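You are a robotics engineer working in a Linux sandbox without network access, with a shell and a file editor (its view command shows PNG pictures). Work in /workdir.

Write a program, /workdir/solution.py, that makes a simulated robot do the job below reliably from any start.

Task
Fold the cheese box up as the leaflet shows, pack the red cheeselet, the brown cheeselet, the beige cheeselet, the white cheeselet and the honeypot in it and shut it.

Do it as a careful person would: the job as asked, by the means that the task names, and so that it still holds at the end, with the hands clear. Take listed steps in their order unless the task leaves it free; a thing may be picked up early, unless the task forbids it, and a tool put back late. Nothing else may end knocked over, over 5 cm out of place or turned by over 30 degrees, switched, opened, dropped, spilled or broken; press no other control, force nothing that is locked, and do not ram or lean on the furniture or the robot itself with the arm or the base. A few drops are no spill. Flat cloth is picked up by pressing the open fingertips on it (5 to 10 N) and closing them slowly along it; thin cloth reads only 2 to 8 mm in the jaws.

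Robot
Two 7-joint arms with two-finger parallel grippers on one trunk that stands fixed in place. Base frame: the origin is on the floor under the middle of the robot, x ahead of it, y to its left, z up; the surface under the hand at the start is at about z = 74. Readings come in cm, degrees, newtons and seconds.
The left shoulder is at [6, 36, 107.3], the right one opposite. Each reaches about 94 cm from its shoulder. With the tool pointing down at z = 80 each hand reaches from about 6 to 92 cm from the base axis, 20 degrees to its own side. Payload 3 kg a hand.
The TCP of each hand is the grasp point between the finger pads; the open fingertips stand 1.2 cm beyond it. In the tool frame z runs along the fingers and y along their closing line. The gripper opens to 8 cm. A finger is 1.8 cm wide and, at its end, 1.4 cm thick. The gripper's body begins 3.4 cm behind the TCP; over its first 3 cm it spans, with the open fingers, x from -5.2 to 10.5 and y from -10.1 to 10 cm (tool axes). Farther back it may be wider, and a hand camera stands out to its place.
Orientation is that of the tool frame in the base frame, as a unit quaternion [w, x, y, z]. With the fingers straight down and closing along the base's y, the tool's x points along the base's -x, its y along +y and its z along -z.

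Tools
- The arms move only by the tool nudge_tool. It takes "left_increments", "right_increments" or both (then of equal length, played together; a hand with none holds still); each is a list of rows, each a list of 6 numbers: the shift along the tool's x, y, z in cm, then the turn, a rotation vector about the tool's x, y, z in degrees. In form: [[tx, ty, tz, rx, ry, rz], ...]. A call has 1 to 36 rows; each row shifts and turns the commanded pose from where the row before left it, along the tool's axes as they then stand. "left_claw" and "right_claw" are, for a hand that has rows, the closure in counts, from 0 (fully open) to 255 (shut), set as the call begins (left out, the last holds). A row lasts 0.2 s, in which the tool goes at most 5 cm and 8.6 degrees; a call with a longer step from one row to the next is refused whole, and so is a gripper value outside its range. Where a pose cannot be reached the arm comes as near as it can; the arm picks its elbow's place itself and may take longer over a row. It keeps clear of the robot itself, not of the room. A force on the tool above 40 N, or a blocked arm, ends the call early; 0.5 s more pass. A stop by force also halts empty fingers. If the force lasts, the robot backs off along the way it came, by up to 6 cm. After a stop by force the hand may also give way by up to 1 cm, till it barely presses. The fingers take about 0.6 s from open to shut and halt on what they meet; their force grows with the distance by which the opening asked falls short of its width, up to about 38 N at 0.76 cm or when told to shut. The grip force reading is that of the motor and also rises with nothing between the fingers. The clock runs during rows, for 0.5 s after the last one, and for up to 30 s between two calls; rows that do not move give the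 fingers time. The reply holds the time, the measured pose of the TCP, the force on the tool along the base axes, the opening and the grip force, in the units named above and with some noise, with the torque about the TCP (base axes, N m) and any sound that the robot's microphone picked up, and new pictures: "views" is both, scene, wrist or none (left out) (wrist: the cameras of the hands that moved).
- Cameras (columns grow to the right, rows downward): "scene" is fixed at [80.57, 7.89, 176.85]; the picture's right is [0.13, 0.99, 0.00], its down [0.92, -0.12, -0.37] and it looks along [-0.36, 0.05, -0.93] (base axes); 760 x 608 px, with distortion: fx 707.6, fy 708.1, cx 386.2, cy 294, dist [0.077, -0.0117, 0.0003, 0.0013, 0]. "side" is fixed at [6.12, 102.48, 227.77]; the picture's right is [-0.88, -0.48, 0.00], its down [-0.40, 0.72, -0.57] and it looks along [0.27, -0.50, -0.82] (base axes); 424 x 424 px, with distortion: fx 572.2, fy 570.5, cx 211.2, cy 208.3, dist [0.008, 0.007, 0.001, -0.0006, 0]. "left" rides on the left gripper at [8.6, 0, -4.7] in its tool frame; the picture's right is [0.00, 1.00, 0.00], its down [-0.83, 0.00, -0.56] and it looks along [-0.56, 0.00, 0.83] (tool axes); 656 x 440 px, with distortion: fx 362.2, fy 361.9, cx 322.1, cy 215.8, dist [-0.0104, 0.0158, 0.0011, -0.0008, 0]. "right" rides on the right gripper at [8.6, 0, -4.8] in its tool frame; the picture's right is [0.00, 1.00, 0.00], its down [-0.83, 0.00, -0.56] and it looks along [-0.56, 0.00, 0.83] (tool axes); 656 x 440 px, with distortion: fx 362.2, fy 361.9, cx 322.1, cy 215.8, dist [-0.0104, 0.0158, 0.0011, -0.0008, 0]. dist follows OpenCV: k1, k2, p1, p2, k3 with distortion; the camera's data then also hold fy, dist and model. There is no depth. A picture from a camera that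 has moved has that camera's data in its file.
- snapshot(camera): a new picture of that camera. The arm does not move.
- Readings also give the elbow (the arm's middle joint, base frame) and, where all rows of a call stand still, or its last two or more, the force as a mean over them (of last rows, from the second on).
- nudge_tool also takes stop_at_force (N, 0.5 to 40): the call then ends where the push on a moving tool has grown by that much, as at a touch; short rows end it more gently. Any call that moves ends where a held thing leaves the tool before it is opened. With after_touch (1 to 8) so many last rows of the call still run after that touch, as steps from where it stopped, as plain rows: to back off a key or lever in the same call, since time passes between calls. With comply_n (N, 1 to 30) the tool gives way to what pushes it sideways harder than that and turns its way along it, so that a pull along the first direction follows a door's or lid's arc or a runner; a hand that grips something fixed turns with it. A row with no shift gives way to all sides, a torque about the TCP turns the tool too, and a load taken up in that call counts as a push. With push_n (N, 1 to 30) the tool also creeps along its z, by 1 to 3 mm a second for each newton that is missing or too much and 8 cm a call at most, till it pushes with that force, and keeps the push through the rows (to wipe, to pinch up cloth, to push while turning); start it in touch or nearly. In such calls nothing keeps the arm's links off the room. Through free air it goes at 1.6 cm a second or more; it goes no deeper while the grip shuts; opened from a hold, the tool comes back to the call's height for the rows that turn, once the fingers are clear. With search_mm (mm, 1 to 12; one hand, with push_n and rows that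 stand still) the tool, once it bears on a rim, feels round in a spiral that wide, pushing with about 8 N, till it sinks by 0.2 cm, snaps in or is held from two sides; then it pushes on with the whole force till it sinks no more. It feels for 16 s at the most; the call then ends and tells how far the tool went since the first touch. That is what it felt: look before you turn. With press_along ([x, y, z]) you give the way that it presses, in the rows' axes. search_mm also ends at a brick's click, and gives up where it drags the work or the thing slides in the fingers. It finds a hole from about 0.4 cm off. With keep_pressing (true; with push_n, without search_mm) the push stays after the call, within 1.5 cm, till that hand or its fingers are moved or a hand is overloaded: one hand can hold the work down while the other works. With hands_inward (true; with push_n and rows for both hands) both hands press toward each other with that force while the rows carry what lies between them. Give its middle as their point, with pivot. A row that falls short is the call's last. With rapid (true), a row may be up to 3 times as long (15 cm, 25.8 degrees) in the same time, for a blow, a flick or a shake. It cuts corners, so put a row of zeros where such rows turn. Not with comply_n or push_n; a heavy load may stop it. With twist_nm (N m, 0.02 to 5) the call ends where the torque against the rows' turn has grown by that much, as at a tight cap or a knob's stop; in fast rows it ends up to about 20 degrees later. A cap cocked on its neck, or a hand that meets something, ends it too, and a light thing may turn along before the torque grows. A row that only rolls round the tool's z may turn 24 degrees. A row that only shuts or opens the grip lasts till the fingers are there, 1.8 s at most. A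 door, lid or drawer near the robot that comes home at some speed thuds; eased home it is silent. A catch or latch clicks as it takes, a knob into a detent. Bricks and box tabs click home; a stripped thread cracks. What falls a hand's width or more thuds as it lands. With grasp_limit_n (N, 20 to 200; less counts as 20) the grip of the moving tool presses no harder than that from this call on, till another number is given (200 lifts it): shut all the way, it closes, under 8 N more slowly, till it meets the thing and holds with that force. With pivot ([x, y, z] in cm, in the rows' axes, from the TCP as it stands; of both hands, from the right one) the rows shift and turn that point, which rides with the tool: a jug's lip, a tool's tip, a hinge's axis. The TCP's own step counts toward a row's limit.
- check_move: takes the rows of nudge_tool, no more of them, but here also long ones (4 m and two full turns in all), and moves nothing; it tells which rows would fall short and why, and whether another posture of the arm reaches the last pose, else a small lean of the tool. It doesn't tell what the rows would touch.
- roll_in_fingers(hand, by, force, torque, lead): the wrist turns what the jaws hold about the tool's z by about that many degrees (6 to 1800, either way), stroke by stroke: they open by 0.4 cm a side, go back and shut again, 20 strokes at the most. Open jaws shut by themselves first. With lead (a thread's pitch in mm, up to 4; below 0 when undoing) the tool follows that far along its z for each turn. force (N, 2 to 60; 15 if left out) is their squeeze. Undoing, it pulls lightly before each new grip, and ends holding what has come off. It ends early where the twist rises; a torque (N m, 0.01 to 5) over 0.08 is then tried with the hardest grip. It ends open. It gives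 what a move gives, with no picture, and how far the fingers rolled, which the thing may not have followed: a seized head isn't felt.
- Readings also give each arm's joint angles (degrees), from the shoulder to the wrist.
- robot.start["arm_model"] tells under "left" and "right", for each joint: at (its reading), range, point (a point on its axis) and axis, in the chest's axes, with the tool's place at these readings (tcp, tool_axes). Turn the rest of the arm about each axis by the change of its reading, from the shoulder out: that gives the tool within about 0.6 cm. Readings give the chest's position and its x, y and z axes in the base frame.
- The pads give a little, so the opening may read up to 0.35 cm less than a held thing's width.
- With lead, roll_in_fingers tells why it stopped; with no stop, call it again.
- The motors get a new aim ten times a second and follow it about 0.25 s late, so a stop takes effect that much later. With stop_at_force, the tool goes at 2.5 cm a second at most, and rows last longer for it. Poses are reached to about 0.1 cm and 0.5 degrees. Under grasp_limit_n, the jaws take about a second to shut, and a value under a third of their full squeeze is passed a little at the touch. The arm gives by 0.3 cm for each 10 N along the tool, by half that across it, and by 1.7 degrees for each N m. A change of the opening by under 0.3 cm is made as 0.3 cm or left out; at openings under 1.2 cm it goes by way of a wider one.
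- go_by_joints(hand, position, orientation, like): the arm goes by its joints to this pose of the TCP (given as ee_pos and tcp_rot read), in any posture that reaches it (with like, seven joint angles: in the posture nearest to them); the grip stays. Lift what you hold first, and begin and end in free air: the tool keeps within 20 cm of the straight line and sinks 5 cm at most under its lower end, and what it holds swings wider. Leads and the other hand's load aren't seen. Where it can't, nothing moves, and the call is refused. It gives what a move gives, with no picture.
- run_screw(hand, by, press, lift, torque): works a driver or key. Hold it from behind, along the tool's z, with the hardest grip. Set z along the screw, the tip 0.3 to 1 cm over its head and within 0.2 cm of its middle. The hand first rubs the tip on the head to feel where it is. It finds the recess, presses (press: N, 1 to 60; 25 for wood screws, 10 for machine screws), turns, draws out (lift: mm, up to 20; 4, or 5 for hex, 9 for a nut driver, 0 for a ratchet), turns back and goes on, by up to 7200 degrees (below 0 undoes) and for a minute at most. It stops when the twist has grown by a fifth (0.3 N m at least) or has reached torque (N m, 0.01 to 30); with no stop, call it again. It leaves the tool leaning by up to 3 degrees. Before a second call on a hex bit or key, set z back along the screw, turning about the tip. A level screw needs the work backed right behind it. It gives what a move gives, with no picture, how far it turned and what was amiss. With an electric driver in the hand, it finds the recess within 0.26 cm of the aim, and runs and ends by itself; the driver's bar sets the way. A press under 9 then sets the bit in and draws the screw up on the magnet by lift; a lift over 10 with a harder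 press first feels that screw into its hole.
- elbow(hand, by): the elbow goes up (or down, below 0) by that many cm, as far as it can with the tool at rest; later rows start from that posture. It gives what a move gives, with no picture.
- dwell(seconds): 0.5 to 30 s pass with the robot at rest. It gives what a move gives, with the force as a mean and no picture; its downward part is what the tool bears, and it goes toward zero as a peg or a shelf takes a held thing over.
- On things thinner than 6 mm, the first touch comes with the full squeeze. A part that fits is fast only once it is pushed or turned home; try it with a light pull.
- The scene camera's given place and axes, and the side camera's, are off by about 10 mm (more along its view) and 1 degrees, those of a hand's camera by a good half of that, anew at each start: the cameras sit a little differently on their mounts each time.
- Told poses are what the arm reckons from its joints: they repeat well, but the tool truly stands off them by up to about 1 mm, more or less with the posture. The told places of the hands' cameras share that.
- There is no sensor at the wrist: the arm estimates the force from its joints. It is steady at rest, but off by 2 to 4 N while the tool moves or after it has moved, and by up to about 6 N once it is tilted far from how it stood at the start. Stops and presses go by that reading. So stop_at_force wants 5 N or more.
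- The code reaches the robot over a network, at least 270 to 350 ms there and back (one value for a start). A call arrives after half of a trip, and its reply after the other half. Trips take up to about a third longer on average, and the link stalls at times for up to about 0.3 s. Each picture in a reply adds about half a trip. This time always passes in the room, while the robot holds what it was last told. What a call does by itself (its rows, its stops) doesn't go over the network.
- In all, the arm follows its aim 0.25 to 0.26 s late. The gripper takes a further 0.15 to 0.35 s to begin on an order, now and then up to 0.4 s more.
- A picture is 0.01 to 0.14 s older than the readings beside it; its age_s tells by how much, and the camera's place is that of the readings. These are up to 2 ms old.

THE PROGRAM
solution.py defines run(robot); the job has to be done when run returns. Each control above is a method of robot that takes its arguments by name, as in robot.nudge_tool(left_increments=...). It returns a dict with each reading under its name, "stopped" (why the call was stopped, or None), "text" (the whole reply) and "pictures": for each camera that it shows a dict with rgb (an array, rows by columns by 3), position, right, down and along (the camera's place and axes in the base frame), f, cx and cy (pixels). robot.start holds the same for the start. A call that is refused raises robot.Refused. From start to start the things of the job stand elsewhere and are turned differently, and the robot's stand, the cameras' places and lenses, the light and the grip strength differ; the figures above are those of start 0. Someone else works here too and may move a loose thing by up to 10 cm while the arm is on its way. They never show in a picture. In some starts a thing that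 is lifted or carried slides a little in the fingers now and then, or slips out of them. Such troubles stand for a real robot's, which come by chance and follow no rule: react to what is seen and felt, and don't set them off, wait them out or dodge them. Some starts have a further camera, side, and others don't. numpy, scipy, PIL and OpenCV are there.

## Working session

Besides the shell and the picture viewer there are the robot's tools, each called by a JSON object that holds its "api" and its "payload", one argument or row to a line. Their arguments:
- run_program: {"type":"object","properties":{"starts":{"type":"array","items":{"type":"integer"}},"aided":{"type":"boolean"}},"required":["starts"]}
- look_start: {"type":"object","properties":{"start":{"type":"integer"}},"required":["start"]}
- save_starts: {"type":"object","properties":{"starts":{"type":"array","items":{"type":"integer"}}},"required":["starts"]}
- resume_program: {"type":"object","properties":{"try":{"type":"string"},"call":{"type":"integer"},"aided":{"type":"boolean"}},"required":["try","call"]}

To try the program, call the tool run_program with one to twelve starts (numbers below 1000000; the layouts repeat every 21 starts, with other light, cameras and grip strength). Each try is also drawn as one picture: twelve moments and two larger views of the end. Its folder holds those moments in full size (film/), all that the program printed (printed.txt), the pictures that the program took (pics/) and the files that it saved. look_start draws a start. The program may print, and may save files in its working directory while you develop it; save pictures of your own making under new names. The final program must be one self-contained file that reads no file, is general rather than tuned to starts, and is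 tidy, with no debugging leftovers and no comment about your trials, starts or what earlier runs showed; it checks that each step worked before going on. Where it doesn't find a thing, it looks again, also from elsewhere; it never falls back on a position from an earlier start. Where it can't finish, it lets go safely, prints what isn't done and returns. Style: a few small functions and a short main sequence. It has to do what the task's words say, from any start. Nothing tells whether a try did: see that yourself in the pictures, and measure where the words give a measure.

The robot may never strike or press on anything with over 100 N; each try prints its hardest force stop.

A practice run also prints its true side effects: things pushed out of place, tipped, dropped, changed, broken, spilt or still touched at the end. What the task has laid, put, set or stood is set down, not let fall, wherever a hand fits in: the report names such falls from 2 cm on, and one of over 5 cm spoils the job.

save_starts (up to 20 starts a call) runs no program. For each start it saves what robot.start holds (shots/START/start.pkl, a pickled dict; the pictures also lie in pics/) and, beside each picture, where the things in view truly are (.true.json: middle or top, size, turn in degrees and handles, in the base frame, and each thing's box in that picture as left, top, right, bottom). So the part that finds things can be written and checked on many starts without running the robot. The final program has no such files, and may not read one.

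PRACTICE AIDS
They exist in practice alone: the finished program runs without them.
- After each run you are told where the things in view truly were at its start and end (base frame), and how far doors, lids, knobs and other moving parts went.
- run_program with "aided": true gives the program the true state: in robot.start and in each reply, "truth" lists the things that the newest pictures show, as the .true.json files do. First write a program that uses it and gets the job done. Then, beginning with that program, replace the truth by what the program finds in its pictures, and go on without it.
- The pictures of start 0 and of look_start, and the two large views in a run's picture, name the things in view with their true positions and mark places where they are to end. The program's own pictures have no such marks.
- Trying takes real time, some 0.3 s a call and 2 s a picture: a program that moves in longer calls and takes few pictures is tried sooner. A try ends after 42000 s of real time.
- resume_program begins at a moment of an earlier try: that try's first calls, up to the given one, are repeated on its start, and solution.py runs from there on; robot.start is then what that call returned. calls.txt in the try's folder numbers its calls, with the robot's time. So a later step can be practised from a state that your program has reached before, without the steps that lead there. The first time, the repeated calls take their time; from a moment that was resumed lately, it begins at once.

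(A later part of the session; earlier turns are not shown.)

{"api": "run_program", "payload": {
  "starts": [126,128,129,130,132,134,135,137,138,143],
  "aided": true
}}

```text
start 126: the program ran to its end; ended at 2172 s after 840 calls; force stops 0; side effects: none; picture: runs/105_start126/film.png
truly, at the start (base frame, cm): cheese box middle [51.2, 13.1, 74.1], turned 37.0 degrees; red cheeselet middle [65.5, 31.3, 75.2], turned 130.0 degrees; cheese box inside top [51.1, 13.2, 74.3], turned 37.0 degrees; brown cheeselet middle [47.5, 51.7, 75.2], turned -116.0 degrees; beige cheeselet middle [68.5, 39.9, 75.2], turned 14.0 degrees; white cheeselet middle [49.5, -19.7, 75.2], turned 89.0 degrees; honeypot middle [64.0, -20.4, 75.5], turned 170.0 degrees; cheese box inner wall middle [61.5, -0.7, 74.1], turned to 0.0 degrees (shut 90.0, open 0.0); cheese box wall top middle [59.8, 1.5, 74.1], turned to -0.0 degrees (shut 90.0, open 0.0); box leaflet middle [83.0, -2.6, 87.3], turned -100.0 degrees; cheese box left front ear middle [49.3, -3.0, 74.1], turned to -0.0 degrees (shut 90.0, open 0.0); cheese box front wall middle [58.2, 3.8, 74.1], turned to -0.0 degrees (shut 90.0, open 0.0); cheese box right back ear middle [53.1, 29.0, 74.1], turned to 0.0 degrees (shut 90.0, open 0.0); cheese box right lid wing middle [45.5, 37.6, 74.1], turned to 0.0 degrees (shut 90.0, open 0.0); cheese box back wall middle [44.2, 22.4, 74.1], turned to -0.0 degrees (shut 90.0, open 0.0); cheese box lid middle [37.6, 31.3, 74.1], turned to 0.0 degrees (shut 90.0, open 0.0)
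truly, at the end (base frame, cm): cheese box middle [47.3, -3.3, 74.1], turned 3.0 degrees; red cheeselet middle [51.6, -7.1, 75.5], turned 59.0 degrees; cheese box inside top [47.3, -3.1, 74.3], turned 3.0 degrees; brown cheeselet middle [43.7, -7.5, 75.5], turned -159.0 degrees; beige cheeselet middle [50.9, 0.7, 75.5], turned -29.0 degrees; white cheeselet middle [43.6, 0.4, 75.5], turned 136.0 degrees; honeypot middle [47.5, -3.6, 75.8], turned -127.0 degrees; cheese box wall top middle [47.7, -12.1, 79.1], turned to 86.3 degrees (shut 90.0, open 0.0); cheese box front wall middle [47.7, -12.4, 76.6], turned to 89.4 degrees (shut 90.0, open 0.0); cheese box inner wall middle [47.7, -11.7, 76.7], turned to 92.9 degrees (shut 90.0, open 0.0); cheese box left front ear middle [41.9, -12.4, 76.6], turned to 89.6 degrees (shut 90.0, open 0.0); cheese box lid flap middle [47.6, -11.3, 76.4], turned to 85.1 degrees (shut 90.0, open 0.0); cheese box right front ear middle [53.4, -11.8, 76.6], turned to 89.6 degrees (shut 90.0, open 0.0); cheese box back wall middle [46.8, 6.0, 76.6], turned to 87.6 degrees (shut 90.0, open 0.0); cheese box right back ear middle [52.8, 5.8, 76.6], turned to 89.5 degrees (shut 90.0, open 0.0); cheese box left back ear middle [41.0, 5.3, 76.6], turned to 89.5 degrees (shut 90.0, open 0.0)
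truly, parts that move: cheese box inner wall turns from 90 (shut) to 0 (open) degrees: 0 at the start, 0 to 108.6 on the way, 92.9 at the end; cheese box wall top turns from 90 (shut) to 0 (open) degrees: -0 at the start, -0.1 to 98.8 on the way, 86.3 at the end; cheese box left front ear turns from 90 (shut) to 0 (open) degrees: -0 at the start, -13.3 to 157.9 on the way, 89.6 at the end; cheese box front wall turns from 90 (shut) to 0 (open) degrees: -0 at the start, -1.1 to 90.9 on the way, 89.4 at the end; cheese box right back ear turns from 90 (shut) to 0 (open) degrees: 0 at the start, -25.6 to 166.6 on the way, 89.5 at the end; cheese box right lid wing turns from 90 (shut) to 0 (open) degrees: 0 at the start, -0.2 to 157.4 on the way, 91.9 at the end; cheese box back wall turns from 90 (shut) to 0 (open) degrees: -0 at the start, -4.2 to 90.6 on the way, 87.6 at the end; cheese box lid turns from 90 (shut) to 0 (open) degrees: 0 at the start, -2.7 to 94.6 on the way, 94.6 at the end
To push the blank to its place: the fingers missed the red cheeselet.
To pack the red cheeselet: the left hand fell short (stopped in row 18 (left hand): the held thing left the tool; the commanded pose is now the measured one).
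To pack the white cheeselet: the right hand fell short (stopped in row 5 (right hand): the held thing left the tool; the commanded pose is now the measured one).
The box is folded, packed and shut.

start 128: the program ran to its end; ended at 2246 s after 851 calls; force stops 1, the hardest at 40 N; side effects: none; picture: runs/105_start128/film.png
truly, at the start (base frame, cm): cheese box middle [61.7, -8.0, 74.1], turned 98.0 degrees; red cheeselet middle [62.2, 25.7, 75.2], turned 13.0 degrees; cheese box inside top [61.5, -8.0, 74.3], turned 98.0 degrees; brown cheeselet middle [73.4, 35.9, 75.2], turned 173.0 degrees; beige cheeselet middle [63.9, 42.9, 75.2], turned 20.0 degrees; white cheeselet middle [62.5, -36.9, 75.2], turned 119.0 degrees; honeypot middle [80.8, -35.3, 75.5], turned 146.0 degrees; cheese box left side middle [63.1, -19.0, 74.1], turned to 0.0 degrees (shut 90.0, open 0.0); cheese box left back ear middle [51.6, -20.5, 74.1], turned to 0.0 degrees (shut 90.0, open 0.0); cheese box right side middle [60.2, 3.1, 74.1], turned to 0.0 degrees (shut 90.0, open 0.0); cheese box left front ear middle [74.8, -17.4, 74.1], turned to -0.0 degrees (shut 90.0, open 0.0); cheese box right back ear middle [48.7, 1.5, 74.1], turned to 0.0 degrees (shut 90.0, open 0.0); cheese box right front ear middle [71.8, 4.6, 74.1], turned to -0.0 degrees (shut 90.0, open 0.0); cheese box back wall middle [50.1, -9.5, 74.1], turned to -0.0 degrees (shut 90.0, open 0.0); cheese box left lid wing middle [40.1, -21.0, 74.1], turned to 0.0 degrees (shut 90.0, open 0.0); cheese box front wall middle [73.2, -6.4, 74.1], turned to -0.0 degrees (shut 90.0, open 0.0)
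truly, at the end (base frame, cm): cheese box middle [53.0, 3.6, 74.1], turned 180.0 degrees; red cheeselet middle [56.9, 7.6, 75.5], turned -32.0 degrees; cheese box inside top [53.0, 3.5, 74.3], turned 180.0 degrees; brown cheeselet middle [49.2, 7.7, 75.5], turned -142.0 degrees; beige cheeselet middle [56.9, -0.3, 75.5], turned 65.0 degrees; white cheeselet middle [49.5, -0.1, 75.5], turned 74.0 degrees; honeypot middle [53.2, 3.7, 75.8], turned 146.0 degrees; cheese box wall top middle [53.1, 12.5, 79.1], turned to 88.8 degrees (shut 90.0, open 0.0); cheese box front wall middle [53.1, 12.8, 76.6], turned to 89.4 degrees (shut 90.0, open 0.0); cheese box inner wall middle [53.1, 12.1, 76.7], turned to 90.3 degrees (shut 90.0, open 0.0); cheese box right front ear middle [47.3, 12.5, 76.6], turned to 89.6 degrees (shut 90.0, open 0.0); cheese box left front ear middle [58.8, 12.5, 76.6], turned to 89.6 degrees (shut 90.0, open 0.0); cheese box lid flap middle [53.1, 11.7, 76.4], turned to 85.1 degrees (shut 90.0, open 0.0); cheese box back wall middle [53.0, -5.6, 76.6], turned to 87.6 degrees (shut 90.0, open 0.0); cheese box lid middle [53.0, 2.9, 78.7], turned to 94.6 degrees (shut 90.0, open 0.0); cheese box left back ear middle [58.9, -5.2, 76.6], turned to 89.5 degrees (shut 90.0, open 0.0)
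truly, parts that move: cheese box left side turns from 90 (shut) to 0 (open) degrees: 0 at the start, 0 to 148 on the way, 89.6 at the end; cheese box left back ear turns from 90 (shut) to 0 (open) degrees: 0 at the start, -27.8 to 162.7 on the way, 89.5 at the end; cheese box right side turns from 90 (shut) to 0 (open) degrees: 0 at the start, 0 to 149.6 on the way, 89.6 at the end; cheese box left front ear turns from 90 (shut) to 0 (open) degrees: -0 at the start, -27.8 to 160.7 on the way, 89.6 at the end; cheese box right back ear turns from 90 (shut) to 0 (open) degrees: 0 at the start, -34.2 to 167.3 on the way, 89.5 at the end; cheese box right front ear turns from 90 (shut) to 0 (open) degrees: -0 at the start, -33.7 to 163.4 on the way, 89.6 at the end; cheese box back wall turns from 90 (shut) to 0 (open) degrees: -0 at the start, -4.1 to 90.7 on the way, 87.6 at the end; cheese box left lid wing turns from 90 (shut) to 0 (open) degrees: 0 at the start, -0.1 to 159.6 on the way, 93.4 at the end
To fold the panel ('wing', 1): the right hand fell short (stopped in row 3 (right hand): the force on the tool passed its limit at 40 N (the readings are from after the stop); the commanded pose is now the measured one).
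The box is folded, packed and shut.

start 129: the program ran to its end; ended at 2078 s after 788 calls; force stops 1, the hardest at 40 N; side effects: none; picture: runs/105_start129/film.png
truly, at the start (base frame, cm): cheese box middle [58.7, 12.5, 74.1], turned 175.0 degrees; red cheeselet middle [39.2, 18.2, 75.2], turned -5.0 degrees; cheese box inside top [58.7, 12.3, 74.3], turned 175.0 degrees; brown cheeselet middle [65.8, 58.7, 75.2], turned 49.0 degrees; beige cheeselet middle [58.4, 37.9, 75.2], turned 162.0 degrees; white cheeselet middle [39.2, -28.0, 75.2], turned 84.0 degrees; honeypot middle [41.9, 2.6, 75.5], turned -119.0 degrees; cheese box right front ear middle [48.7, 25.2, 74.1], turned to -0.0 degrees (shut 90.0, open 0.0); cheese box inner wall middle [60.3, 29.6, 74.1], turned to 0.0 degrees (shut 90.0, open 0.0); cheese box left back ear middle [68.7, -0.1, 74.1], turned to 0.0 degrees (shut 90.0, open 0.0); cheese box wall top middle [60.0, 26.8, 74.1], turned to -0.0 degrees (shut 90.0, open 0.0); cheese box back wall middle [57.7, 0.9, 74.1], turned to -0.0 degrees (shut 90.0, open 0.0); cheese box front wall middle [59.8, 24.1, 74.1], turned to -0.0 degrees (shut 90.0, open 0.0); cheese box left lid wing middle [66.7, -11.4, 74.1], turned to 0.0 degrees (shut 90.0, open 0.0); cheese box lid middle [56.7, -10.2, 74.1], turned to 0.0 degrees (shut 90.0, open 0.0); cheese box left side middle [69.8, 11.5, 74.1], turned to 0.0 degrees (shut 90.0, open 0.0)
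truly, at the end (base frame, cm): cheese box middle [52.1, 3.7, 74.1], turned 177.0 degrees; red cheeselet middle [56.2, 7.4, 75.5], turned -54.0 degrees; cheese box inside top [52.1, 3.5, 74.3], turned 177.0 degrees; brown cheeselet middle [48.6, 7.8, 75.5], turned 91.0 degrees; beige cheeselet middle [55.8, -0.4, 75.5], turned 174.0 degrees; white cheeselet middle [48.1, 0.0, 75.5], turned 16.0 degrees; honeypot middle [52.3, 4.0, 75.8], turned -120.0 degrees; cheese box wall top middle [52.5, 12.6, 79.1], turned to 88.8 degrees (shut 90.0, open 0.0); cheese box front wall middle [52.5, 12.9, 76.6], turned to 89.4 degrees (shut 90.0, open 0.0); cheese box inner wall middle [52.5, 12.2, 76.7], turned to 90.4 degrees (shut 90.0, open 0.0); cheese box right front ear middle [46.8, 12.8, 76.6], turned to 89.6 degrees (shut 90.0, open 0.0); cheese box lid flap middle [52.5, 11.7, 76.4], turned to 85.1 degrees (shut 90.0, open 0.0); cheese box left front ear middle [58.2, 12.3, 76.6], turned to 89.6 degrees (shut 90.0, open 0.0); cheese box back wall middle [51.6, -5.5, 76.6], turned to 87.6 degrees (shut 90.0, open 0.0); cheese box lid middle [52.0, 3.0, 78.7], turned to 94.6 degrees (shut 90.0, open 0.0); cheese box left back ear middle [57.6, -5.4, 76.6], turned to 89.5 degrees (shut 90.0, open 0.0)
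truly, parts that move: cheese box right front ear turns from 90 (shut) to 0 (open) degrees: -0 at the start, -33.9 to 160.9 on the way, 89.6 at the end; cheese box inner wall turns from 90 (shut) to 0 (open) degrees: 0 at the start, 0 to 107.3 on the way, 90.4 at the end; cheese box left back ear turns from 90 (shut) to 0 (open) degrees: 0 at the start, -27.4 to 164.6 on the way, 89.5 at the end; cheese box wall top turns from 90 (shut) to 0 (open) degrees: -0 at the start, -0.1 to 98.7 on the way, 88.8 at the end; cheese box back wall turns from 90 (shut) to 0 (open) degrees: -0 at the start, -4.5 to 90.7 on the way, 87.6 at the end; cheese box front wall turns from 90 (shut) to 0 (open) degrees: -0 at the start, -0.5 to 90.9 on the way, 89.4 at the end; cheese box left lid wing turns from 90 (shut) to 0 (open) degrees: 0 at the start, -0.2 to 158.2 on the way, 92.7 at the end; cheese box lid turns from 90 (shut) to 0 (open) degrees: 0 at the start, -2.5 to 94.6 on the way, 94.6 at the end
To pack the white cheeselet: the right hand fell short (stopped in row 5 (right hand): the held thing left the tool; the commanded pose is now the measured one).
The box is folded, packed and shut.

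start 130: the program ran to its end; ended at 2116 s after 804 calls; force stops 0; side effects: none; picture: runs/105_start130/film.png
truly, at the start (base frame, cm): cheese box middle [63.4, 10.9, 74.1], turned 178.0 degrees; red cheeselet middle [76.7, 33.4, 75.2], turned -162.0 degrees; cheese box inside top [63.4, 10.7, 74.3], turned 178.0 degrees; brown cheeselet middle [72.7, 46.8, 75.2], turned -75.0 degrees; beige cheeselet middle [50.8, 33.3, 75.2], turned 78.0 degrees; white cheeselet middle [77.0, -29.3, 75.2], turned -63.0 degrees; honeypot middle [55.3, -26.4, 75.5], turned -21.0 degrees; cheese box right lid wing middle [52.3, -11.8, 74.1], turned to 0.0 degrees (shut 90.0, open 0.0); cheese box lid middle [62.4, -11.9, 74.1], turned to 0.0 degrees (shut 90.0, open 0.0); cheese box lid flap middle [62.0, -22.5, 74.1], turned to 0.0 degrees (shut 90.0, open 0.0); cheese box right back ear middle [51.8, -0.2, 74.1], turned to 0.0 degrees (shut 90.0, open 0.0); cheese box back wall middle [62.9, -0.8, 74.1], turned to -0.0 degrees (shut 90.0, open 0.0); cheese box left lid wing middle [72.5, -12.6, 74.1], turned to 0.0 degrees (shut 90.0, open 0.0); cheese box left back ear middle [74.0, -1.2, 74.1], turned to 0.0 degrees (shut 90.0, open 0.0); cheese box right side middle [52.3, 11.3, 74.1], turned to 0.0 degrees (shut 90.0, open 0.0); cheese box left side middle [74.5, 10.4, 74.1], turned to 0.0 degrees (shut 90.0, open 0.0)
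truly, at the end (base frame, cm): cheese box middle [52.2, 3.6, 74.1], turned 178.0 degrees; red cheeselet middle [56.0, 7.5, 75.5], turned 121.0 degrees; cheese box inside top [52.2, 3.4, 74.3], turned 178.0 degrees; brown cheeselet middle [48.6, 7.6, 75.5], turned -32.0 degrees; white cheeselet middle [48.2, -0.1, 75.5], turned 70.0 degrees; honeypot middle [51.9, 3.4, 75.8], turned -22.0 degrees; cheese box wall top middle [52.5, 12.4, 79.1], turned to 89.0 degrees (shut 90.0, open 0.0); cheese box front wall middle [52.5, 12.8, 76.6], turned to 89.4 degrees (shut 90.0, open 0.0); cheese box inner wall middle [52.5, 12.1, 76.6], turned to 90.2 degrees (shut 90.0, open 0.0); cheese box left front ear middle [58.2, 12.3, 76.6], turned to 89.6 degrees (shut 90.0, open 0.0); cheese box lid flap middle [52.5, 11.6, 76.4], turned to 85.1 degrees (shut 90.0, open 0.0); cheese box back wall middle [51.9, -5.7, 76.6], turned to 87.6 degrees (shut 90.0, open 0.0); cheese box lid middle [52.2, 2.9, 78.7], turned to 94.6 degrees (shut 90.0, open 0.0); cheese box left back ear middle [57.9, -5.4, 76.6], turned to 89.5 degrees (shut 90.0, open 0.0); cheese box right side middle [43.5, 3.9, 76.6], turned to 89.6 degrees (shut 90.0, open 0.0); cheese box right lid wing middle [44.1, 3.4, 76.8], turned to 92.6 degrees (shut 90.0, open 0.0)
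truly, parts that move: cheese box right lid wing turns from 90 (shut) to 0 (open) degrees: 0 at the start, -0.1 to 158.5 on the way, 92.6 at the end; cheese box lid turns from 90 (shut) to 0 (open) degrees: 0 at the start, -2.6 to 94.6 on the way, 94.6 at the end; cheese box lid flap turns from 90 (shut) to 0 (open) degrees: 0 at the start, 0 to 100.7 on the way, 85.1 at the end; cheese box right back ear turns from 90 (shut) to 0 (open) degrees: 0 at the start, -27.8 to 167.5 on the way, 89.5 at the end; cheese box back wall turns from 90 (shut) to 0 (open) degrees: -0 at the start, -5.2 to 90.6 on the way, 87.6 at the end; cheese box left lid wing turns from 90 (shut) to 0 (open) degrees: 0 at the start, -0.1 to 159.4 on the way, 93.1 at the end; cheese box left back ear turns from 90 (shut) to 0 (open) degrees: 0 at the start, -27.8 to 163.1 on the way, 89.5 at the end; cheese box right side turns from 90 (shut) to 0 (open) degrees: 0 at the start, 0 to 148 on the way, 89.6 at the end
The box is folded, packed and shut.

start 132: the program ran to its end; ended at 2067 s after 803 calls; force stops 0; side effects: none; picture: runs/105_start132/film.png
truly, at the start (base frame, cm): cheese box middle [56.6, 7.7, 74.1], turned 117.0 degrees; red cheeselet middle [56.6, 54.3, 75.2], turned 50.0 degrees; cheese box inside top [56.4, 7.6, 74.3], turned 117.0 degrees; brown cheeselet middle [40.6, 32.1, 75.2], turned 7.0 degrees; beige cheeselet middle [69.7, 47.7, 75.2], turned 87.0 degrees; white cheeselet middle [47.8, -32.2, 75.2], turned -98.0 degrees; honeypot middle [60.6, -25.5, 75.5], turned -79.0 degrees; cheese box left side middle [61.7, -2.2, 74.1], turned to 0.0 degrees (shut 90.0, open 0.0); cheese box left back ear middle [51.4, -7.5, 74.1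], turned to 0.0 degrees (shut 90.0, open 0.0); cheese box left front ear middle [72.1, 3.2, 74.1], turned to -0.0 degrees (shut 90.0, open 0.0); cheese box left lid wing middle [40.7, -11.8, 74.1], turned to 0.0 degrees (shut 90.0, open 0.0); cheese box right front ear middle [61.9, 23.0, 74.1], turned to -0.0 degrees (shut 90.0, open 0.0); cheese box right side middle [51.5, 17.6, 74.1], turned to 0.0 degrees (shut 90.0, open 0.0); cheese box back wall middle [46.2, 2.4, 74.1], turned to -0.0 degrees (shut 90.0, open 0.0); cheese box right back ear middle [41.2, 12.3, 74.1], turned to 0.0 degrees (shut 90.0, open 0.0); cheese box front wall middle [66.9, 13.1, 74.1], turned to -0.0 degrees (shut 90.0, open 0.0)
truly, at the end (base frame, cm): cheese box middle [51.7, 3.1, 74.1], turned 180.0 degrees; red cheeselet middle [55.9, 7.1, 75.5], turned 4.0 degrees; cheese box inside top [51.7, 2.9, 74.3], turned 180.0 degrees; brown cheeselet middle [47.7, 7.1, 75.5], turned 52.0 degrees; beige cheeselet middle [55.5, -0.9, 75.5], turned 131.0 degrees; white cheeselet middle [48.0, -1.0, 75.5], turned -144.0 degrees; honeypot middle [52.0, 3.0, 75.8], turned -74.0 degrees; cheese box wall top middle [51.8, 12.0, 79.1], turned to 89.3 degrees (shut 90.0, open 0.0); cheese box front wall middle [51.8, 12.3, 76.6], turned to 89.4 degrees (shut 90.0, open 0.0); cheese box inner wall middle [51.8, 11.6, 76.6], turned to 89.9 degrees (shut 90.0, open 0.0); cheese box left front ear middle [57.5, 11.9, 76.6], turned to 89.6 degrees (shut 90.0, open 0.0); cheese box right front ear middle [46.1, 12.0, 76.6], turned to 89.6 degrees (shut 90.0, open 0.0); cheese box lid flap middle [51.8, 11.1, 76.4], turned to 85.1 degrees (shut 90.0, open 0.0); cheese box back wall middle [51.7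, -6.2, 76.6], turned to 87.6 degrees (shut 90.0, open 0.0); cheese box left back ear middle [57.6, -5.8, 76.6], turned to 89.5 degrees (shut 90.0, open 0.0); cheese box right back ear middle [45.8, -5.7, 76.6], turned to 89.5 degrees (shut 90.0, open 0.0)
truly, parts that move: cheese box left side turns from 90 (shut) to 0 (open) degrees: 0 at the start, 0 to 146.4 on the way, 89.6 at the end; cheese box left back ear turns from 90 (shut) to 0 (open) degrees: 0 at the start, -24.6 to 162.8 on the way, 89.5 at the end; cheese box left front ear turns from 90 (shut) to 0 (open) degrees: -0 at the start, -24.1 to 160 on the way, 89.6 at the end; cheese box left lid wing turns from 90 (shut) to 0 (open) degrees: 0 at the start, -0.1 to 156.1 on the way, 91.3 at the end; cheese box right front ear turns from 90 (shut) to 0 (open) degrees: -0 at the start, -27.8 to 163.2 on the way, 89.6 at the end; cheese box right side turns from 90 (shut) to 0 (open) degrees: 0 at the start, 0 to 148 on the way, 89.6 at the end; cheese box back wall turns from 90 (shut) to 0 (open) degrees: -0 at the start, -3.7 to 90.6 on the way, 87.6 at the end; cheese box right back ear turns from 90 (shut) to 0 (open) degrees: 0 at the start, -27.8 to 164.4 on the way, 89.5 at the end
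To pack the honeypot: the fingers missed the honeypot.
The box is folded, packed and shut.

start 134: the program ran to its end; ended at 2196 s after 825 calls; force stops 0; side effects: none; picture: runs/105_start134/film.png
truly, at the start (base frame, cm): cheese box middle [65.2, 14.3, 74.1], turned -174.0 degrees; red cheeselet middle [85.6, 23.3, 75.2], turned 20.0 degrees; cheese box inside top [65.2, 14.2, 74.3], turned -174.0 degrees; brown cheeselet middle [72.4, 46.2, 75.2], turned 88.0 degrees; beige cheeselet middle [89.1, 32.8, 75.2], turned 125.0 degrees; white cheeselet middle [48.6, -15.6, 75.2], turned -147.0 degrees; honeypot middle [71.1, -33.7, 75.5], turned 9.0 degrees; cheese box inner wall middle [63.3, 31.4, 74.1], turned to 0.0 degrees (shut 90.0, open 0.0); cheese box wall top middle [63.6, 28.7, 74.1], turned to -0.0 degrees (shut 90.0, open 0.0); cheese box right front ear middle [52.9, 24.8, 74.1], turned to -0.0 degrees (shut 90.0, open 0.0); cheese box right lid wing middle [57.6, -9.7, 74.1], turned to 0.0 degrees (shut 90.0, open 0.0); cheese box front wall middle [63.9, 25.9, 74.1], turned to -0.0 degrees (shut 90.0, open 0.0); cheese box lid flap middle [68.7, -18.9, 74.1], turned to 0.0 degrees (shut 90.0, open 0.0); cheese box lid middle [67.6, -8.3, 74.1], turned to 0.0 degrees (shut 90.0, open 0.0); cheese box left front ear middle [75.0, 27.2, 74.1], turned to -0.0 degrees (shut 90.0, open 0.0); cheese box right back ear middle [55.4, 1.6, 74.1], turned to 0.0 degrees (shut 90.0, open 0.0)
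truly, at the end (base frame, cm): cheese box middle [52.2, 3.7, 74.1], turned 178.0 degrees; red cheeselet middle [56.4, 7.5, 75.5], turned -1.0 degrees; cheese box inside top [52.2, 3.5, 74.3], turned 178.0 degrees; brown cheeselet middle [48.4, 7.9, 75.5], turned 131.0 degrees; beige cheeselet middle [56.0, -0.4, 75.5], turned 144.0 degrees; honeypot middle [52.4, 3.5, 75.8], turned -22.0 degrees; cheese box wall top middle [52.5, 12.5, 79.1], turned to 89.1 degrees (shut 90.0, open 0.0); cheese box front wall middle [52.5, 12.8, 76.6], turned to 89.4 degrees (shut 90.0, open 0.0); cheese box inner wall middle [52.5, 12.1, 76.6], turned to 90.1 degrees (shut 90.0, open 0.0); cheese box right front ear middle [46.7, 12.7, 76.6], turned to 89.6 degrees (shut 90.0, open 0.0); cheese box left front ear middle [58.2, 12.3, 76.6], turned to 89.6 degrees (shut 90.0, open 0.0); cheese box lid flap middle [52.5, 11.7, 76.4], turned to 85.1 degrees (shut 90.0, open 0.0); cheese box back wall middle [51.9, -5.6, 76.6], turned to 87.6 degrees (shut 90.0, open 0.0); cheese box lid middle [52.2, 2.9, 78.7], turned to 94.6 degrees (shut 90.0, open 0.0); cheese box left back ear middle [57.9, -5.4, 76.6], turned to 89.5 degrees (shut 90.0, open 0.0); cheese box right back ear middle [46.0, -5.0, 76.6], turned to 89.4 degrees (shut 90.0, open 0.0)
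truly, parts that move: cheese box inner wall turns from 90 (shut) to 0 (open) degrees: 0 at the start, 0 to 105.4 on the way, 90.1 at the end; cheese box wall top turns from 90 (shut) to 0 (open) degrees: -0 at the start, -0.1 to 98.6 on the way, 89.1 at the end; cheese box right front ear turns from 90 (shut) to 0 (open) degrees: -0 at the start, -35.2 to 165.9 on the way, 89.6 at the end; cheese box right lid wing turns from 90 (shut) to 0 (open) degrees: 0 at the start, -0.2 to 157.1 on the way, 91.9 at the end; cheese box front wall turns from 90 (shut) to 0 (open) degrees: -0 at the start, -0.3 to 90.9 on the way, 89.4 at the end; cheese box lid flap turns from 90 (shut) to 0 (open) degrees: 0 at the start, 0 to 99.2 on the way, 85.1 at the end; cheese box lid turns from 90 (shut) to 0 (open) degrees: 0 at the start, -2.6 to 94.6 on the way, 94.6 at the end; cheese box left front ear turns from 90 (shut) to 0 (open) degrees: -0 at the start, -26.4 to 158.9 on the way, 89.6 at the end
To pack the red cheeselet: the red cheeselet is no longer where it was.
The box is folded, packed and shut.

start 135: the program ran to its end; ended at 2281 s after 905 calls; force stops 1, the hardest at 40 N; side effects: none; picture: runs/105_start135/film.png
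truly, at the start (base frame, cm): cheese box middle [69.8, 7.5, 74.1], turned 177.0 degrees; red cheeselet middle [64.4, 46.1, 75.2], turned 86.0 degrees; cheese box inside top [69.8, 7.4, 74.3], turned 177.0 degrees; brown cheeselet middle [42.3, 34.5, 75.2], turned 144.0 degrees; beige cheeselet middle [39.8, 22.3, 75.2], turned 50.0 degrees; white cheeselet middle [43.8, -35.2, 75.2], turned -174.0 degrees; honeypot middle [59.9, -29.4, 75.5], turned 56.0 degrees; cheese box lid middle [68.5, -15.2, 74.1], turned to 0.0 degrees (shut 90.0, open 0.0); cheese box lid flap middle [67.9, -25.8, 74.1], turned to 0.0 degrees (shut 90.0, open 0.0); cheese box right lid wing middle [58.4, -14.9, 74.1], turned to 0.0 degrees (shut 90.0, open 0.0); cheese box left lid wing middle [78.6, -16.1, 74.1], turned to 0.0 degrees (shut 90.0, open 0.0); cheese box right front ear middle [59.4, 19.9, 74.1], turned to -0.0 degrees (shut 90.0, open 0.0); cheese box back wall middle [69.1, -4.1, 74.1], turned to -0.0 degrees (shut 90.0, open 0.0); cheese box right back ear middle [58.1, -3.4, 74.1], turned to 0.0 degrees (shut 90.0, open 0.0); cheese box left back ear middle [80.2, -4.6, 74.1], turned to 0.0 degrees (shut 90.0, open 0.0); cheese box right side middle [58.7, 8.1, 74.1], turned to 0.0 degrees (shut 90.0, open 0.0)
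truly, at the end (base frame, cm): cheese box middle [52.0, 3.5, 74.1], turned 179.0 degrees; red cheeselet middle [55.8, 7.3, 75.5], turned 40.0 degrees; cheese box inside top [52.0, 3.3, 74.3], turned 179.0 degrees; brown cheeselet middle [48.1, 7.4, 75.5], turned -172.0 degrees; beige cheeselet middle [56.0, -0.6, 75.5], turned 95.0 degrees; white cheeselet middle [48.2, -0.4, 75.5], turned 156.0 degrees; honeypot middle [52.2, 3.4, 75.8], turned 55.0 degrees; cheese box wall top middle [52.1, 12.3, 79.1], turned to 87.1 degrees (shut 90.0, open 0.0); cheese box front wall middle [52.1, 12.7, 76.6], turned to 89.4 degrees (shut 90.0, open 0.0); cheese box inner wall middle [52.1, 11.9, 76.7], turned to 92.0 degrees (shut 90.0, open 0.0); cheese box right front ear middle [46.4, 12.4, 76.6], turned to 89.6 degrees (shut 90.0, open 0.0); cheese box left front ear middle [57.8, 12.2, 76.6], turned to 89.6 degrees (shut 90.0, open 0.0); cheese box lid flap middle [52.1, 11.5, 76.4], turned to 85.1 degrees (shut 90.0, open 0.0); cheese box back wall middle [51.8, -5.8, 76.6], turned to 87.6 degrees (shut 90.0, open 0.0); cheese box left back ear middle [57.8, -5.4, 76.6], turned to 89.5 degrees (shut 90.0, open 0.0); cheese box lid middle [51.9, 2.8, 78.7], turned to 94.6 degrees (shut 90.0, open 0.0)
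truly, parts that move: cheese box lid turns from 90 (shut) to 0 (open) degrees: 0 at the start, -2.6 to 94.6 on the way, 94.6 at the end; cheese box lid flap turns from 90 (shut) to 0 (open) degrees: 0 at the start, 0 to 100.1 on the way, 85.1 at the end; cheese box right lid wing turns from 90 (shut) to 0 (open) degrees: 0 at the start, 0 to 159.6 on the way, 93.3 at the end; cheese box left lid wing turns from 90 (shut) to 0 (open) degrees: 0 at the start, -0.1 to 158.7 on the way, 92.7 at the end; cheese box right front ear turns from 90 (shut) to 0 (open) degrees: -0 at the start, -43.6 to 167 on the way, 89.6 at the end; cheese box back wall turns from 90 (shut) to 0 (open) degrees: -0 at the start, -6.2 to 90.6 on the way, 87.6 at the end; cheese box right back ear turns from 90 (shut) to 0 (open) degrees: 0 at the start, -44.1 to 166.3 on the way, 89.5 at the end; cheese box left back ear turns from 90 (shut) to 0 (open) degrees: 0 at the start, -25.4 to 163.7 on the way, 89.5 at the end
To push the blank to its place: the right hand fell short (stopped in row 3 (right hand): the held thing left the tool; the commanded pose is now the measured one).
To push the blank to its place: the left hand fell short (stopped in row 8 (left hand): the held thing left the tool; the commanded pose is now the measured one).
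The box is folded, packed and shut.

start 137: the program ran to its end; ended at 2082 s after 795 calls; force stops 0; side effects: none; picture: runs/105_start137/film.png
truly, at the start (base frame, cm): cheese box middle [63.8, 6.3, 74.1], turned -172.0 degrees; red cheeselet middle [61.2, 37.7, 75.2], turned 165.0 degrees; cheese box inside top [63.9, 6.1, 74.3], turned -172.0 degrees; brown cheeselet middle [69.5, 32.7, 75.2], turned -142.0 degrees; beige cheeselet middle [89.0, 20.6, 75.2], turned -157.0 degrees; white cheeselet middle [51.5, -30.6, 75.2], turned 169.0 degrees; honeypot middle [70.0, -44.5, 75.5], turned 172.0 degrees; cheese box inner wall middle [61.5, 23.3, 74.1], turned to 0.0 degrees (shut 90.0, open 0.0); cheese box wall top middle [61.9, 20.6, 74.1], turned to -0.0 degrees (shut 90.0, open 0.0); cheese box front wall middle [62.3, 17.8, 74.1], turned to -0.0 degrees (shut 90.0, open 0.0); cheese box right lid wing middle [56.9, -17.9, 74.1], turned to 0.0 degrees (shut 90.0, open 0.0); cheese box right front ear middle [51.3, 16.4, 74.1], turned to -0.0 degrees (shut 90.0, open 0.0); cheese box left front ear middle [73.3, 19.4, 74.1], turned to -0.0 degrees (shut 90.0, open 0.0); cheese box right back ear middle [54.4, -6.7, 74.1], turned to 0.0 degrees (shut 90.0, open 0.0); cheese box lid middle [66.9, -16.2, 74.1], turned to 0.0 degrees (shut 90.0, open 0.0); cheese box lid flap middle [68.3, -26.8, 74.1], turned to 0.0 degrees (shut 90.0, open 0.0)
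truly, at the end (base frame, cm): cheese box middle [52.0, 4.0, 74.1], turned 179.0 degrees; red cheeselet middle [55.9, 7.9, 75.5], turned 109.0 degrees; cheese box inside top [52.0, 3.8, 74.3], turned 179.0 degrees; brown cheeselet middle [48.4, 7.9, 75.5], turned -87.0 degrees; beige cheeselet middle [56.0, -0.1, 75.5], turned -99.0 degrees; white cheeselet middle [48.0, 0.2, 75.5], turned 123.0 degrees; honeypot middle [52.0, 3.8, 75.8], turned 171.0 degrees; cheese box wall top middle [52.2, 12.9, 79.1], turned to 87.5 degrees (shut 90.0, open 0.0); cheese box front wall middle [52.2, 13.2, 76.6], turned to 89.4 degrees (shut 90.0, open 0.0); cheese box inner wall middle [52.2, 12.5, 76.7], turned to 91.6 degrees (shut 90.0, open 0.0); cheese box right front ear middle [46.5, 13.0, 76.6], turned to 89.6 degrees (shut 90.0, open 0.0); cheese box left front ear middle [57.9, 12.7, 76.6], turned to 89.6 degrees (shut 90.0, open 0.0); cheese box lid flap middle [52.2, 12.0, 76.4], turned to 85.1 degrees (shut 90.0, open 0.0); cheese box lid middle [52.0, 3.3, 78.7], turned to 94.6 degrees (shut 90.0, open 0.0); cheese box back wall middle [51.9, -5.3, 76.6], turned to 87.6 degrees (shut 90.0, open 0.0); cheese box left back ear middle [57.8, -4.9, 76.6], turned to 89.5 degrees (shut 90.0, open 0.0)
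truly, parts that move: cheese box inner wall turns from 90 (shut) to 0 (open) degrees: 0 at the start, 0 to 108.9 on the way, 91.6 at the end; cheese box wall top turns from 90 (shut) to 0 (open) degrees: -0 at the start, -0.1 to 98.3 on the way, 87.5 at the end; cheese box front wall turns from 90 (shut) to 0 (open) degrees: -0 at the start, -0.4 to 90.7 on the way, 89.4 at the end; cheese box right lid wing turns from 90 (shut) to 0 (open) degrees: 0 at the start, -0.3 to 157.6 on the way, 92.3 at the end; cheese box right front ear turns from 90 (shut) to 0 (open) degrees: -0 at the start, -23.8 to 160.9 on the way, 89.6 at the end; cheese box left front ear turns from 90 (shut) to 0 (open) degrees: -0 at the start, -26.2 to 159.7 on the way, 89.6 at the end; cheese box right back ear turns from 90 (shut) to 0 (open) degrees: 0 at the start, -24.2 to 164.6 on the way, 89.5 at the end; cheese box lid turns from 90 (shut) to 0 (open) degrees: 0 at the start, -2.8 to 94.6 on the way, 94.6 at the end
To pack the red cheeselet: the left hand fell short (stopped in row 6 (left hand): the held thing left the tool; the commanded pose is now the measured one).
To pack the brown cheeselet: the left hand fell short (stopped in row 7 (left hand): the held thing left the tool; the commanded pose is now the measured one).
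The box is folded, packed and shut.

start 138: the program ran to its end; ended at 1955 s after 745 calls; force stops 0; side effects: none; picture: runs/105_start138/film.png
truly, at the start (base frame, cm): cheese box middle [64.5, 24.9, 74.1], turned 96.0 degrees; red cheeselet middle [52.5, 48.1, 75.2], turned -140.0 degrees; cheese box inside top [64.4, 24.8, 74.3], turned 96.0 degrees; brown cheeselet middle [68.9, 60.3, 75.2], turned 61.0 degrees; beige cheeselet middle [68.2, 46.1, 75.2], turned 70.0 degrees; white cheeselet middle [75.3, -17.7, 75.2], turned 48.0 degrees; honeypot middle [37.3, -9.9, 75.5], turned 127.0 degrees; cheese box right lid wing middle [40.6, 32.6, 74.1], turned to 0.0 degrees (shut 90.0, open 0.0); cheese box right back ear middle [51.9, 34.7, 74.1], turned to 0.0 degrees (shut 90.0, open 0.0); cheese box left back ear middle [54.1, 12.6, 74.1], turned to 0.0 degrees (shut 90.0, open 0.0); cheese box lid middle [41.9, 22.5, 74.1], turned to 0.0 degrees (shut 90.0, open 0.0); cheese box left lid wing middle [42.6, 12.4, 74.1], turned to 0.0 degrees (shut 90.0, open 0.0); cheese box lid flap middle [31.3, 21.5, 74.1], turned to 0.0 degrees (shut 90.0, open 0.0); cheese box back wall middle [53.0, 23.7, 74.1], turned to -0.0 degrees (shut 90.0, open 0.0); cheese box left side middle [65.7, 13.8, 74.1], turned to 0.0 degrees (shut 90.0, open 0.0); cheese box right side middle [63.4, 35.9, 74.1], turned to 0.0 degrees (shut 90.0, open 0.0)
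truly, at the end (base frame, cm): cheese box middle [52.2, 4.1, 74.1], turned 178.0 degrees; red cheeselet middle [56.5, 7.9, 75.5], turned 173.0 degrees; cheese box inside top [52.2, 4.0, 74.3], turned 178.0 degrees; brown cheeselet middle [48.5, 8.4, 75.4], turned 103.0 degrees; beige cheeselet middle [56.0, 0.0, 75.5], turned 112.0 degrees; white cheeselet middle [48.3, 0.6, 75.5], turned 60.0 degrees; honeypot middle [52.4, 4.2, 75.8], turned 125.0 degrees; cheese box wall top middle [52.5, 13.0, 79.1], turned to 88.6 degrees (shut 90.0, open 0.0); cheese box front wall middle [52.5, 13.3, 76.6], turned to 89.4 degrees (shut 90.0, open 0.0); cheese box inner wall middle [52.5, 12.6, 76.7], turned to 90.6 degrees (shut 90.0, open 0.0); cheese box right front ear middle [46.8, 13.2, 76.6], turned to 89.6 degrees (shut 90.0, open 0.0); cheese box lid flap middle [52.5, 12.1, 76.4], turned to 85.1 degrees (shut 90.0, open 0.0); cheese box left front ear middle [58.3, 12.7, 76.6], turned to 89.6 degrees (shut 90.0, open 0.0); cheese box lid middle [52.1, 3.4, 78.7], turned to 94.6 degrees (shut 90.0, open 0.0); cheese box back wall middle [51.8, -5.1, 76.6], turned to 87.6 degrees (shut 90.0, open 0.0); cheese box left back ear middle [57.7, -5.0, 76.6], turned to 89.5 degrees (shut 90.0, open 0.0)
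truly, parts that move: cheese box right lid wing turns from 90 (shut) to 0 (open) degrees: 0 at the start, 0 to 159.4 on the way, 93.1 at the end; cheese box right back ear turns from 90 (shut) to 0 (open) degrees: 0 at the start, -24 to 164.1 on the way, 89.5 at the end; cheese box left back ear turns from 90 (shut) to 0 (open) degrees: 0 at the start, -25.7 to 164.6 on the way, 89.5 at the end; cheese box lid turns from 90 (shut) to 0 (open) degrees: 0 at the start, -2.6 to 94.6 on the way, 94.6 at the end; cheese box left lid wing turns from 90 (shut) to 0 (open) degrees: 0 at the start, -0.1 to 160.7 on the way, 93.8 at the end; cheese box lid flap turns from 90 (shut) to 0 (open) degrees: 0 at the start, 0 to 99.2 on the way, 85.1 at the end; cheese box back wall turns from 90 (shut) to 0 (open) degrees: -0 at the start, -4.5 to 90.7 on the way, 87.6 at the end; cheese box left side turns from 90 (shut) to 0 (open) degrees: 0 at the start, 0 to 146.8 on the way, 89.6 at the end
The box is folded, packed and shut.

start 143: the program ran to its end; ended at 2033 s after 768 calls; force stops 0; side effects: none; picture: runs/105_start143/film.png
truly, at the start (base frame, cm): cheese box middle [66.1, 8.7, 74.1], turned 164.0 degrees; red cheeselet middle [69.1, 39.4, 75.2], turned 130.0 degrees; cheese box inside top [66.1, 8.6, 74.3], turned 164.0 degrees; brown cheeselet middle [39.3, 17.0, 75.2], turned 43.0 degrees; beige cheeselet middle [52.5, 44.9, 75.2], turned 40.0 degrees; white cheeselet middle [55.8, -32.1, 75.2], turned -60.0 degrees; honeypot middle [89.9, -31.0, 75.5], turned 77.0 degrees; cheese box lid middle [60.0, -13.2, 74.1], turned to 0.0 degrees (shut 90.0, open 0.0); cheese box lid flap middle [57.1, -23.4, 74.1], turned to 0.0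 degrees (shut 90.0, open 0.0); cheese box left lid wing middle [69.7, -16.2, 74.1], turned to 0.0 degrees (shut 90.0, open 0.0); cheese box right lid wing middle [50.2, -10.8, 74.1], turned to 0.0 degrees (shut 90.0, open 0.0); cheese box back wall middle [63.0, -2.5, 74.1], turned to -0.0 degrees (shut 90.0, open 0.0); cheese box right front ear middle [58.6, 23.0, 74.1], turned to -0.0 degrees (shut 90.0, open 0.0); cheese box left back ear middle [73.7, -5.4, 74.1], turned to 0.0 degrees (shut 90.0, open 0.0); cheese box right back ear middle [52.3, 0.6, 74.1], turned to 0.0 degrees (shut 90.0, open 0.0); cheese box right side middle [55.4, 11.7, 74.1], turned to 0.0 degrees (shut 90.0, open 0.0)
truly, at the end (base frame, cm): cheese box middle [51.8, 3.2, 74.1], turned 178.0 degrees; red cheeselet middle [56.1, 7.2, 75.5], turned 84.0 degrees; cheese box inside top [51.8, 3.0, 74.3], turned 178.0 degrees; brown cheeselet middle [47.9, 7.4, 75.5], turned 87.0 degrees; beige cheeselet middle [55.4, -0.9, 75.5], turned 87.0 degrees; white cheeselet middle [47.9, -0.6, 75.5], turned -107.0 degrees; honeypot middle [51.8, 2.9, 75.8], turned 100.0 degrees; cheese box wall top middle [52.1, 12.0, 79.1], turned to 87.4 degrees (shut 90.0, open 0.0); cheese box front wall middle [52.1, 12.4, 76.6], turned to 89.4 degrees (shut 90.0, open 0.0); cheese box inner wall middle [52.0, 11.7, 76.7], turned to 91.7 degrees (shut 90.0, open 0.0); cheese box right front ear middle [46.3, 12.2, 76.6], turned to 89.6 degrees (shut 90.0, open 0.0); cheese box left front ear middle [57.8, 11.9, 76.6], turned to 89.6 degrees (shut 90.0, open 0.0); cheese box lid flap middle [52.0, 11.2, 76.4], turned to 85.1 degrees (shut 90.0, open 0.0); cheese box back wall middle [51.6, -6.1, 76.6],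 turned to 87.6 degrees (shut 90.0, open 0.0); cheese box left back ear middle [57.5, -5.8, 76.6], turned to 89.5 degrees (shut 90.0, open 0.0); cheese box right back ear middle [45.7, -5.5, 76.6], turned to 89.5 degrees (shut 90.0, open 0.0)
truly, parts that move: cheese box lid turns from 90 (shut) to 0 (open) degrees: 0 at the start, -2.7 to 94.6 on the way, 94.6 at the end; cheese box lid flap turns from 90 (shut) to 0 (open) degrees: 0 at the start, 0 to 94.8 on the way, 85.1 at the end; cheese box left lid wing turns from 90 (shut) to 0 (open) degrees: 0 at the start, -0.1 to 159.6 on the way, 93.1 at the end; cheese box right lid wing turns from 90 (shut) to 0 (open) degrees: 0 at the start, -0.2 to 158.6 on the way, 92.7 at the end; cheese box back wall turns from 90 (shut) to 0 (open) degrees: -0 at the start, -3.5 to 90.6 on the way, 87.6 at the end; cheese box right front ear turns from 90 (shut) to 0 (open) degrees: -0 at the start, -21.2 to 161.5 on the way, 89.6 at the end; cheese box left back ear turns from 90 (shut) to 0 (open) degrees: 0 at the start, -26.3 to 163.6 on the way, 89.5 at the end; cheese box right back ear turns from 90 (shut) to 0 (open) degrees: 0 at the start, -21.5 to 165.1 on the way, 89.5 at the end
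The box is folded, packed and shut.
```

```bash
cd /workdir && cp -r src src_105 && dev/w 105 3000 | sed -E 's/CLEARANCE [0-9.]+ //g; s/#[0-9]+@[^ ]* //g' | cut -c1-420; grep -c drag_blank runs/105*/log.txt | tr '\n' ' '; echo; grep -B3 -A1 "passed its limit" runs/105*/log.txt | grep -v "RES PRINT" | sed -E 's/  +/ /g; s/runs.105_start//; s/.log.txt//' | cut -c1-210
```

```text
== 126: tray wing 1 w+=22 tray wing -1 w-=22 back 0 BA~27 wing -1 125 0 BA~23 w-=60 wing -1 165 5 BA~23 w-=92 tray wing 1 125 0 BA~21 w+=52 wing 1 165 5 BA~21 LI=-1 w+=93 back 20 BA~33 flap FL=47(-5) 

== 128: wing 1 w+=21 tray wing -1 FL=1(-3) w-=22(-5) w+=21(-2) back 0 BA~27 FL=1(-2) w-=22(-3) w+=21 wing -1 125 0 BA~23 FL=1 w-=58 wing -1 165 5 BA~23 w-=95 tray wing 1 125 0 PRINT To fold the panel ('wing', 1): the right hand fell short (stopped in row 3 (right hand): the force on the tool passed its limit at 40 N (the readings are from after the stop); the commanded pose is now the measured one). BA~21 w+=23 wing 

== 129: wing 1 BA~3 w+=22(-2) tray LI=-1(-3) w+=22 wing -1 LI=-0(-3) w-=22(-4) back 0 BA~27 w-=22 w+=22 wing -1 125 0 BA~23 FL=1 w-=56 wing -1 165 5 BA~23 w-=94 tray wing 1 125 0 BA~22 w+=56 wing 1 165 5 quality 0.71 BA~22 w+=93(+4) back 20 quality 0.79 BA~34 w-=94(+2) w+=93 flap FL=47(-3) w-=94 

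== 130: wing 1 w+=22 tray wing -1 w-=22(-2) w+=22 back 0 BA~27 w-=22 wing -1 125 0 BA~23 w-=54 wing -1 165 5 BA~23 w-=93 tray wing 1 125 0 BA~22 w+=58 wing 1 165 5 BA~22 w+=94 back 20 BA~34 flap FL=47(-3) 

== 132: wing 1 BA~4 w+=22(-2) tray LI=-1(-3) w+=22 wing -1 LI=-1(-4) w-=22(-5) back 0 BA~28 LI=-1 FL=1(-3) w-=22(-3) w+=22 wing -1 125 0 BA~24 FL=1 w-=59 wing -1 165 5 BA~23 w-=94 tray wing 1 125 0 BA~22 w+=55 wing 1 165 5 BA~22 w+=92 back 20 BA~35 flap FL=47(-2) 

== 134: wing 1 w+=22(-2) red[ 3.4 -8.8] tray w+=22(-3) red[ 3.4 -8.8] wing -1 FL=1(-2) w-=22(-3) w+=22(-3) red[ 3.4 -8.8] back 0 BA~28 FL=1(-2) w-=22 w+=22 red[ 3.4 -8.8] wing -1 125 0 BA~23 FL=1 w-=58 red[ 3.4 -8.8] wing -1 165 5 BA~22 w-=93 red[ 3.4 -8.8] tray red[ 3.4 -8.8] wing 1 125 0 BA~22 w+=56 red[ 3.4 -8.8] wing 1 165 5 BA~22 w+=92 red[ 3.4 -8.8] back 20 BA~35 red[ 3.4 -8.8] flap FL=47(-3) red[ 3.4 -8.8] 

== 135: wing 1 w+=20 tray wing -1 w-=21(-4) back 0 BA~27 FL=1 w-=21(-2) wing -1 125 0 BA~23 w-=60 wing -1 165 5 BA~22 w-=94 tray wing 1 125 0 BA~21 w+=57 wing 1 165 5 BA~21 w+=93 back 20 BA~34 flap FL=47(-3) 

== 137: wing 1 w+=22(-2) tray w+=22(-2) wing -1 w-=22 w+=22 back 0 BA~27 wing -1 125 0 BA~23 w-=58 wing -1 165 5 BA~23 w-=93 tray wing 1 125 0 BA~22 w+=58 wing 1 165 5 BA~22 w+=94 back 20 BA~34 flap FL=47(-4) 

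== 138: wing 1 w+=21(-4) tray w+=21(-3) wing -1 w-=22(-3) w+=21(-3) back 0 BA~27 w-=22 w+=21 wing -1 125 0 BA~22 FL=1 w-=57 wing -1 165 5 BA~22 w-=94 tray wing 1 125 0 BA~20 w+=57 wing 1 165 5 BA~20 LI=-1 w+=94 back 20 BA~34 flap FL=47(-4) 

== 143: wing 1 w+=16(-2) tray w+=16 wing -1 w-=21(-3) back 0 BA~28 w-=21(-2) wing -1 125 0 BA~24 w-=56 wing -1 165 5 BA~23 w-=93 tray wing 1 125 0 BA~22 w+=58 wing 1 165 5 BA~23 w+=94 back 20 BA~34 flap FL=47(-3) 

runs/105_start126/log.txt:0 runs/105_start128/log.txt:0 runs/105_start129/log.txt:0 runs/105_start130/log.txt:0 runs/105_start132/log.txt:0 runs/105_start134/log.txt:0 runs/105_start135/log.txt:0 runs/105_start137/log.txt:0 runs/105_start138/log.txt:0 runs/105_start143/log.txt:0 
128-RES CLEARANCE 1.3 right [14.21 28.5 8.25]
128-#621 t1641 R 12 tip [14.18 28.56 7.05] err [-0.03 0.06 0.05] r0.2 F [-0.9 0.1 0.2] g0.00/27 q [-35 48 49 107 -49 49 -50] oF [-0.1 -0.4 14.3] 
128-RES CLEARANCE 1.3 right [14.21 28.5 1.41]
128:#622 t1642 R 3 tip [14.15 28.47 0.1 ] err [-0.06 -0.03 -0.06] r0.2 F [ 0.3 -1.6 0.1] g0.99/0 q [-31 56 44 104 -55 44 -48] oF [-0.5 1.8 2.4] STOP stopped in row 3 (right hand): the force on the tool passed i
128-#623 t1644 R 1 tip [14.18 28.5 0.09] err [ 0.03 0.03 -0.01] r0.2 F [-0.3 -0.4 -0.1] g2.49/0 q [-31 56 44 104 -55 44 -48] oF [-1.6 1. 1.9] 
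--
129-#714 t1888 R 1 tip [-6.02 45.54 0.99] err [ 0.04 0.03 -0.01] r0.3 F [-0.6 -0.9 0.2] g5.04/17 q [-84 47 62 148 -87 44 -37] oF [ 1.3 0. -0.4] 
129-#715 t1890 R 5 tip [-6.07 45.53 7.92] err [-0.01 0.02 -0.08] r0.2 F [-1.3 -0.1 -1.5] g3.97/0 q [-97 40 79 153 -73 46 -46] oF [ 1.6 -0.7 -0.3] STOP stopped in row 5 (right hand): the held thing left the tool
129:#716 t1894 R 18 tip [-6.09 45.44 2.35] err [-0.01 -0.09 1.55] r0.2 F [-0.6 0.5 0. ] g0.00/24 q [-85 44 64 149 -84 43 -39] oF [ 2.5 -0.6 -0.4] STOP stopped in row 16 (right hand): the force on the tool passe
129-#717 t1895 R 1 tip [-6.08 45.45 2.35] err [0. 0.01 0. ] r0.2 F [-1. 0.6 1.4] g1.50/0 q [-85 44 64 149 -84 43 -39] oF [ 2.2 -0.7 -0.3] 
--
135-#69 t144 L 3 tip [-30.48 -13.25 4.98] err [ 0.12 -0.03 -0.02] r0.2 F [-0.5 0.2 -1.8] g5.04/20 q [-48 21 57 156 -58 21 -27] oF [ 1.1 0.9 -0.7] 
135-#70 t147 L 12 tip [-21.75 -23.3 5. ] err [-4.42 5.33 0. ] r0.1 F [ 0.4 0.7 -0.3] g4.03/0 q [-57 29 53 144 -55 28 -46] oF [ 0.7 0.9 -0.7] STOP stopped in row 8 (left hand): the held thing left the tool; the 
135:#71 t150 L 11 tip [-21.73 -23.41 2.04] err [ 0.02 -0.1 1.24] r0.1 F [-0.2 -0.3 -2.4] g0.00/14 q [-51 33 46 142 -62 26 -41] oF [ 0.8 0.6 -0.8] STOP stopped in row 10 (left hand): the force on the tool passed
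135-#72 t151 L 1 tip [-21.72 -23.5 2.02] err [ 0. -0.09 -0.02] r0.0 F [-1.9 -0.6 -1.4] g1.50/0 q [-51 33 46 142 -62 26 -41] oF [ 0.7 0.6 -0.7] 
```

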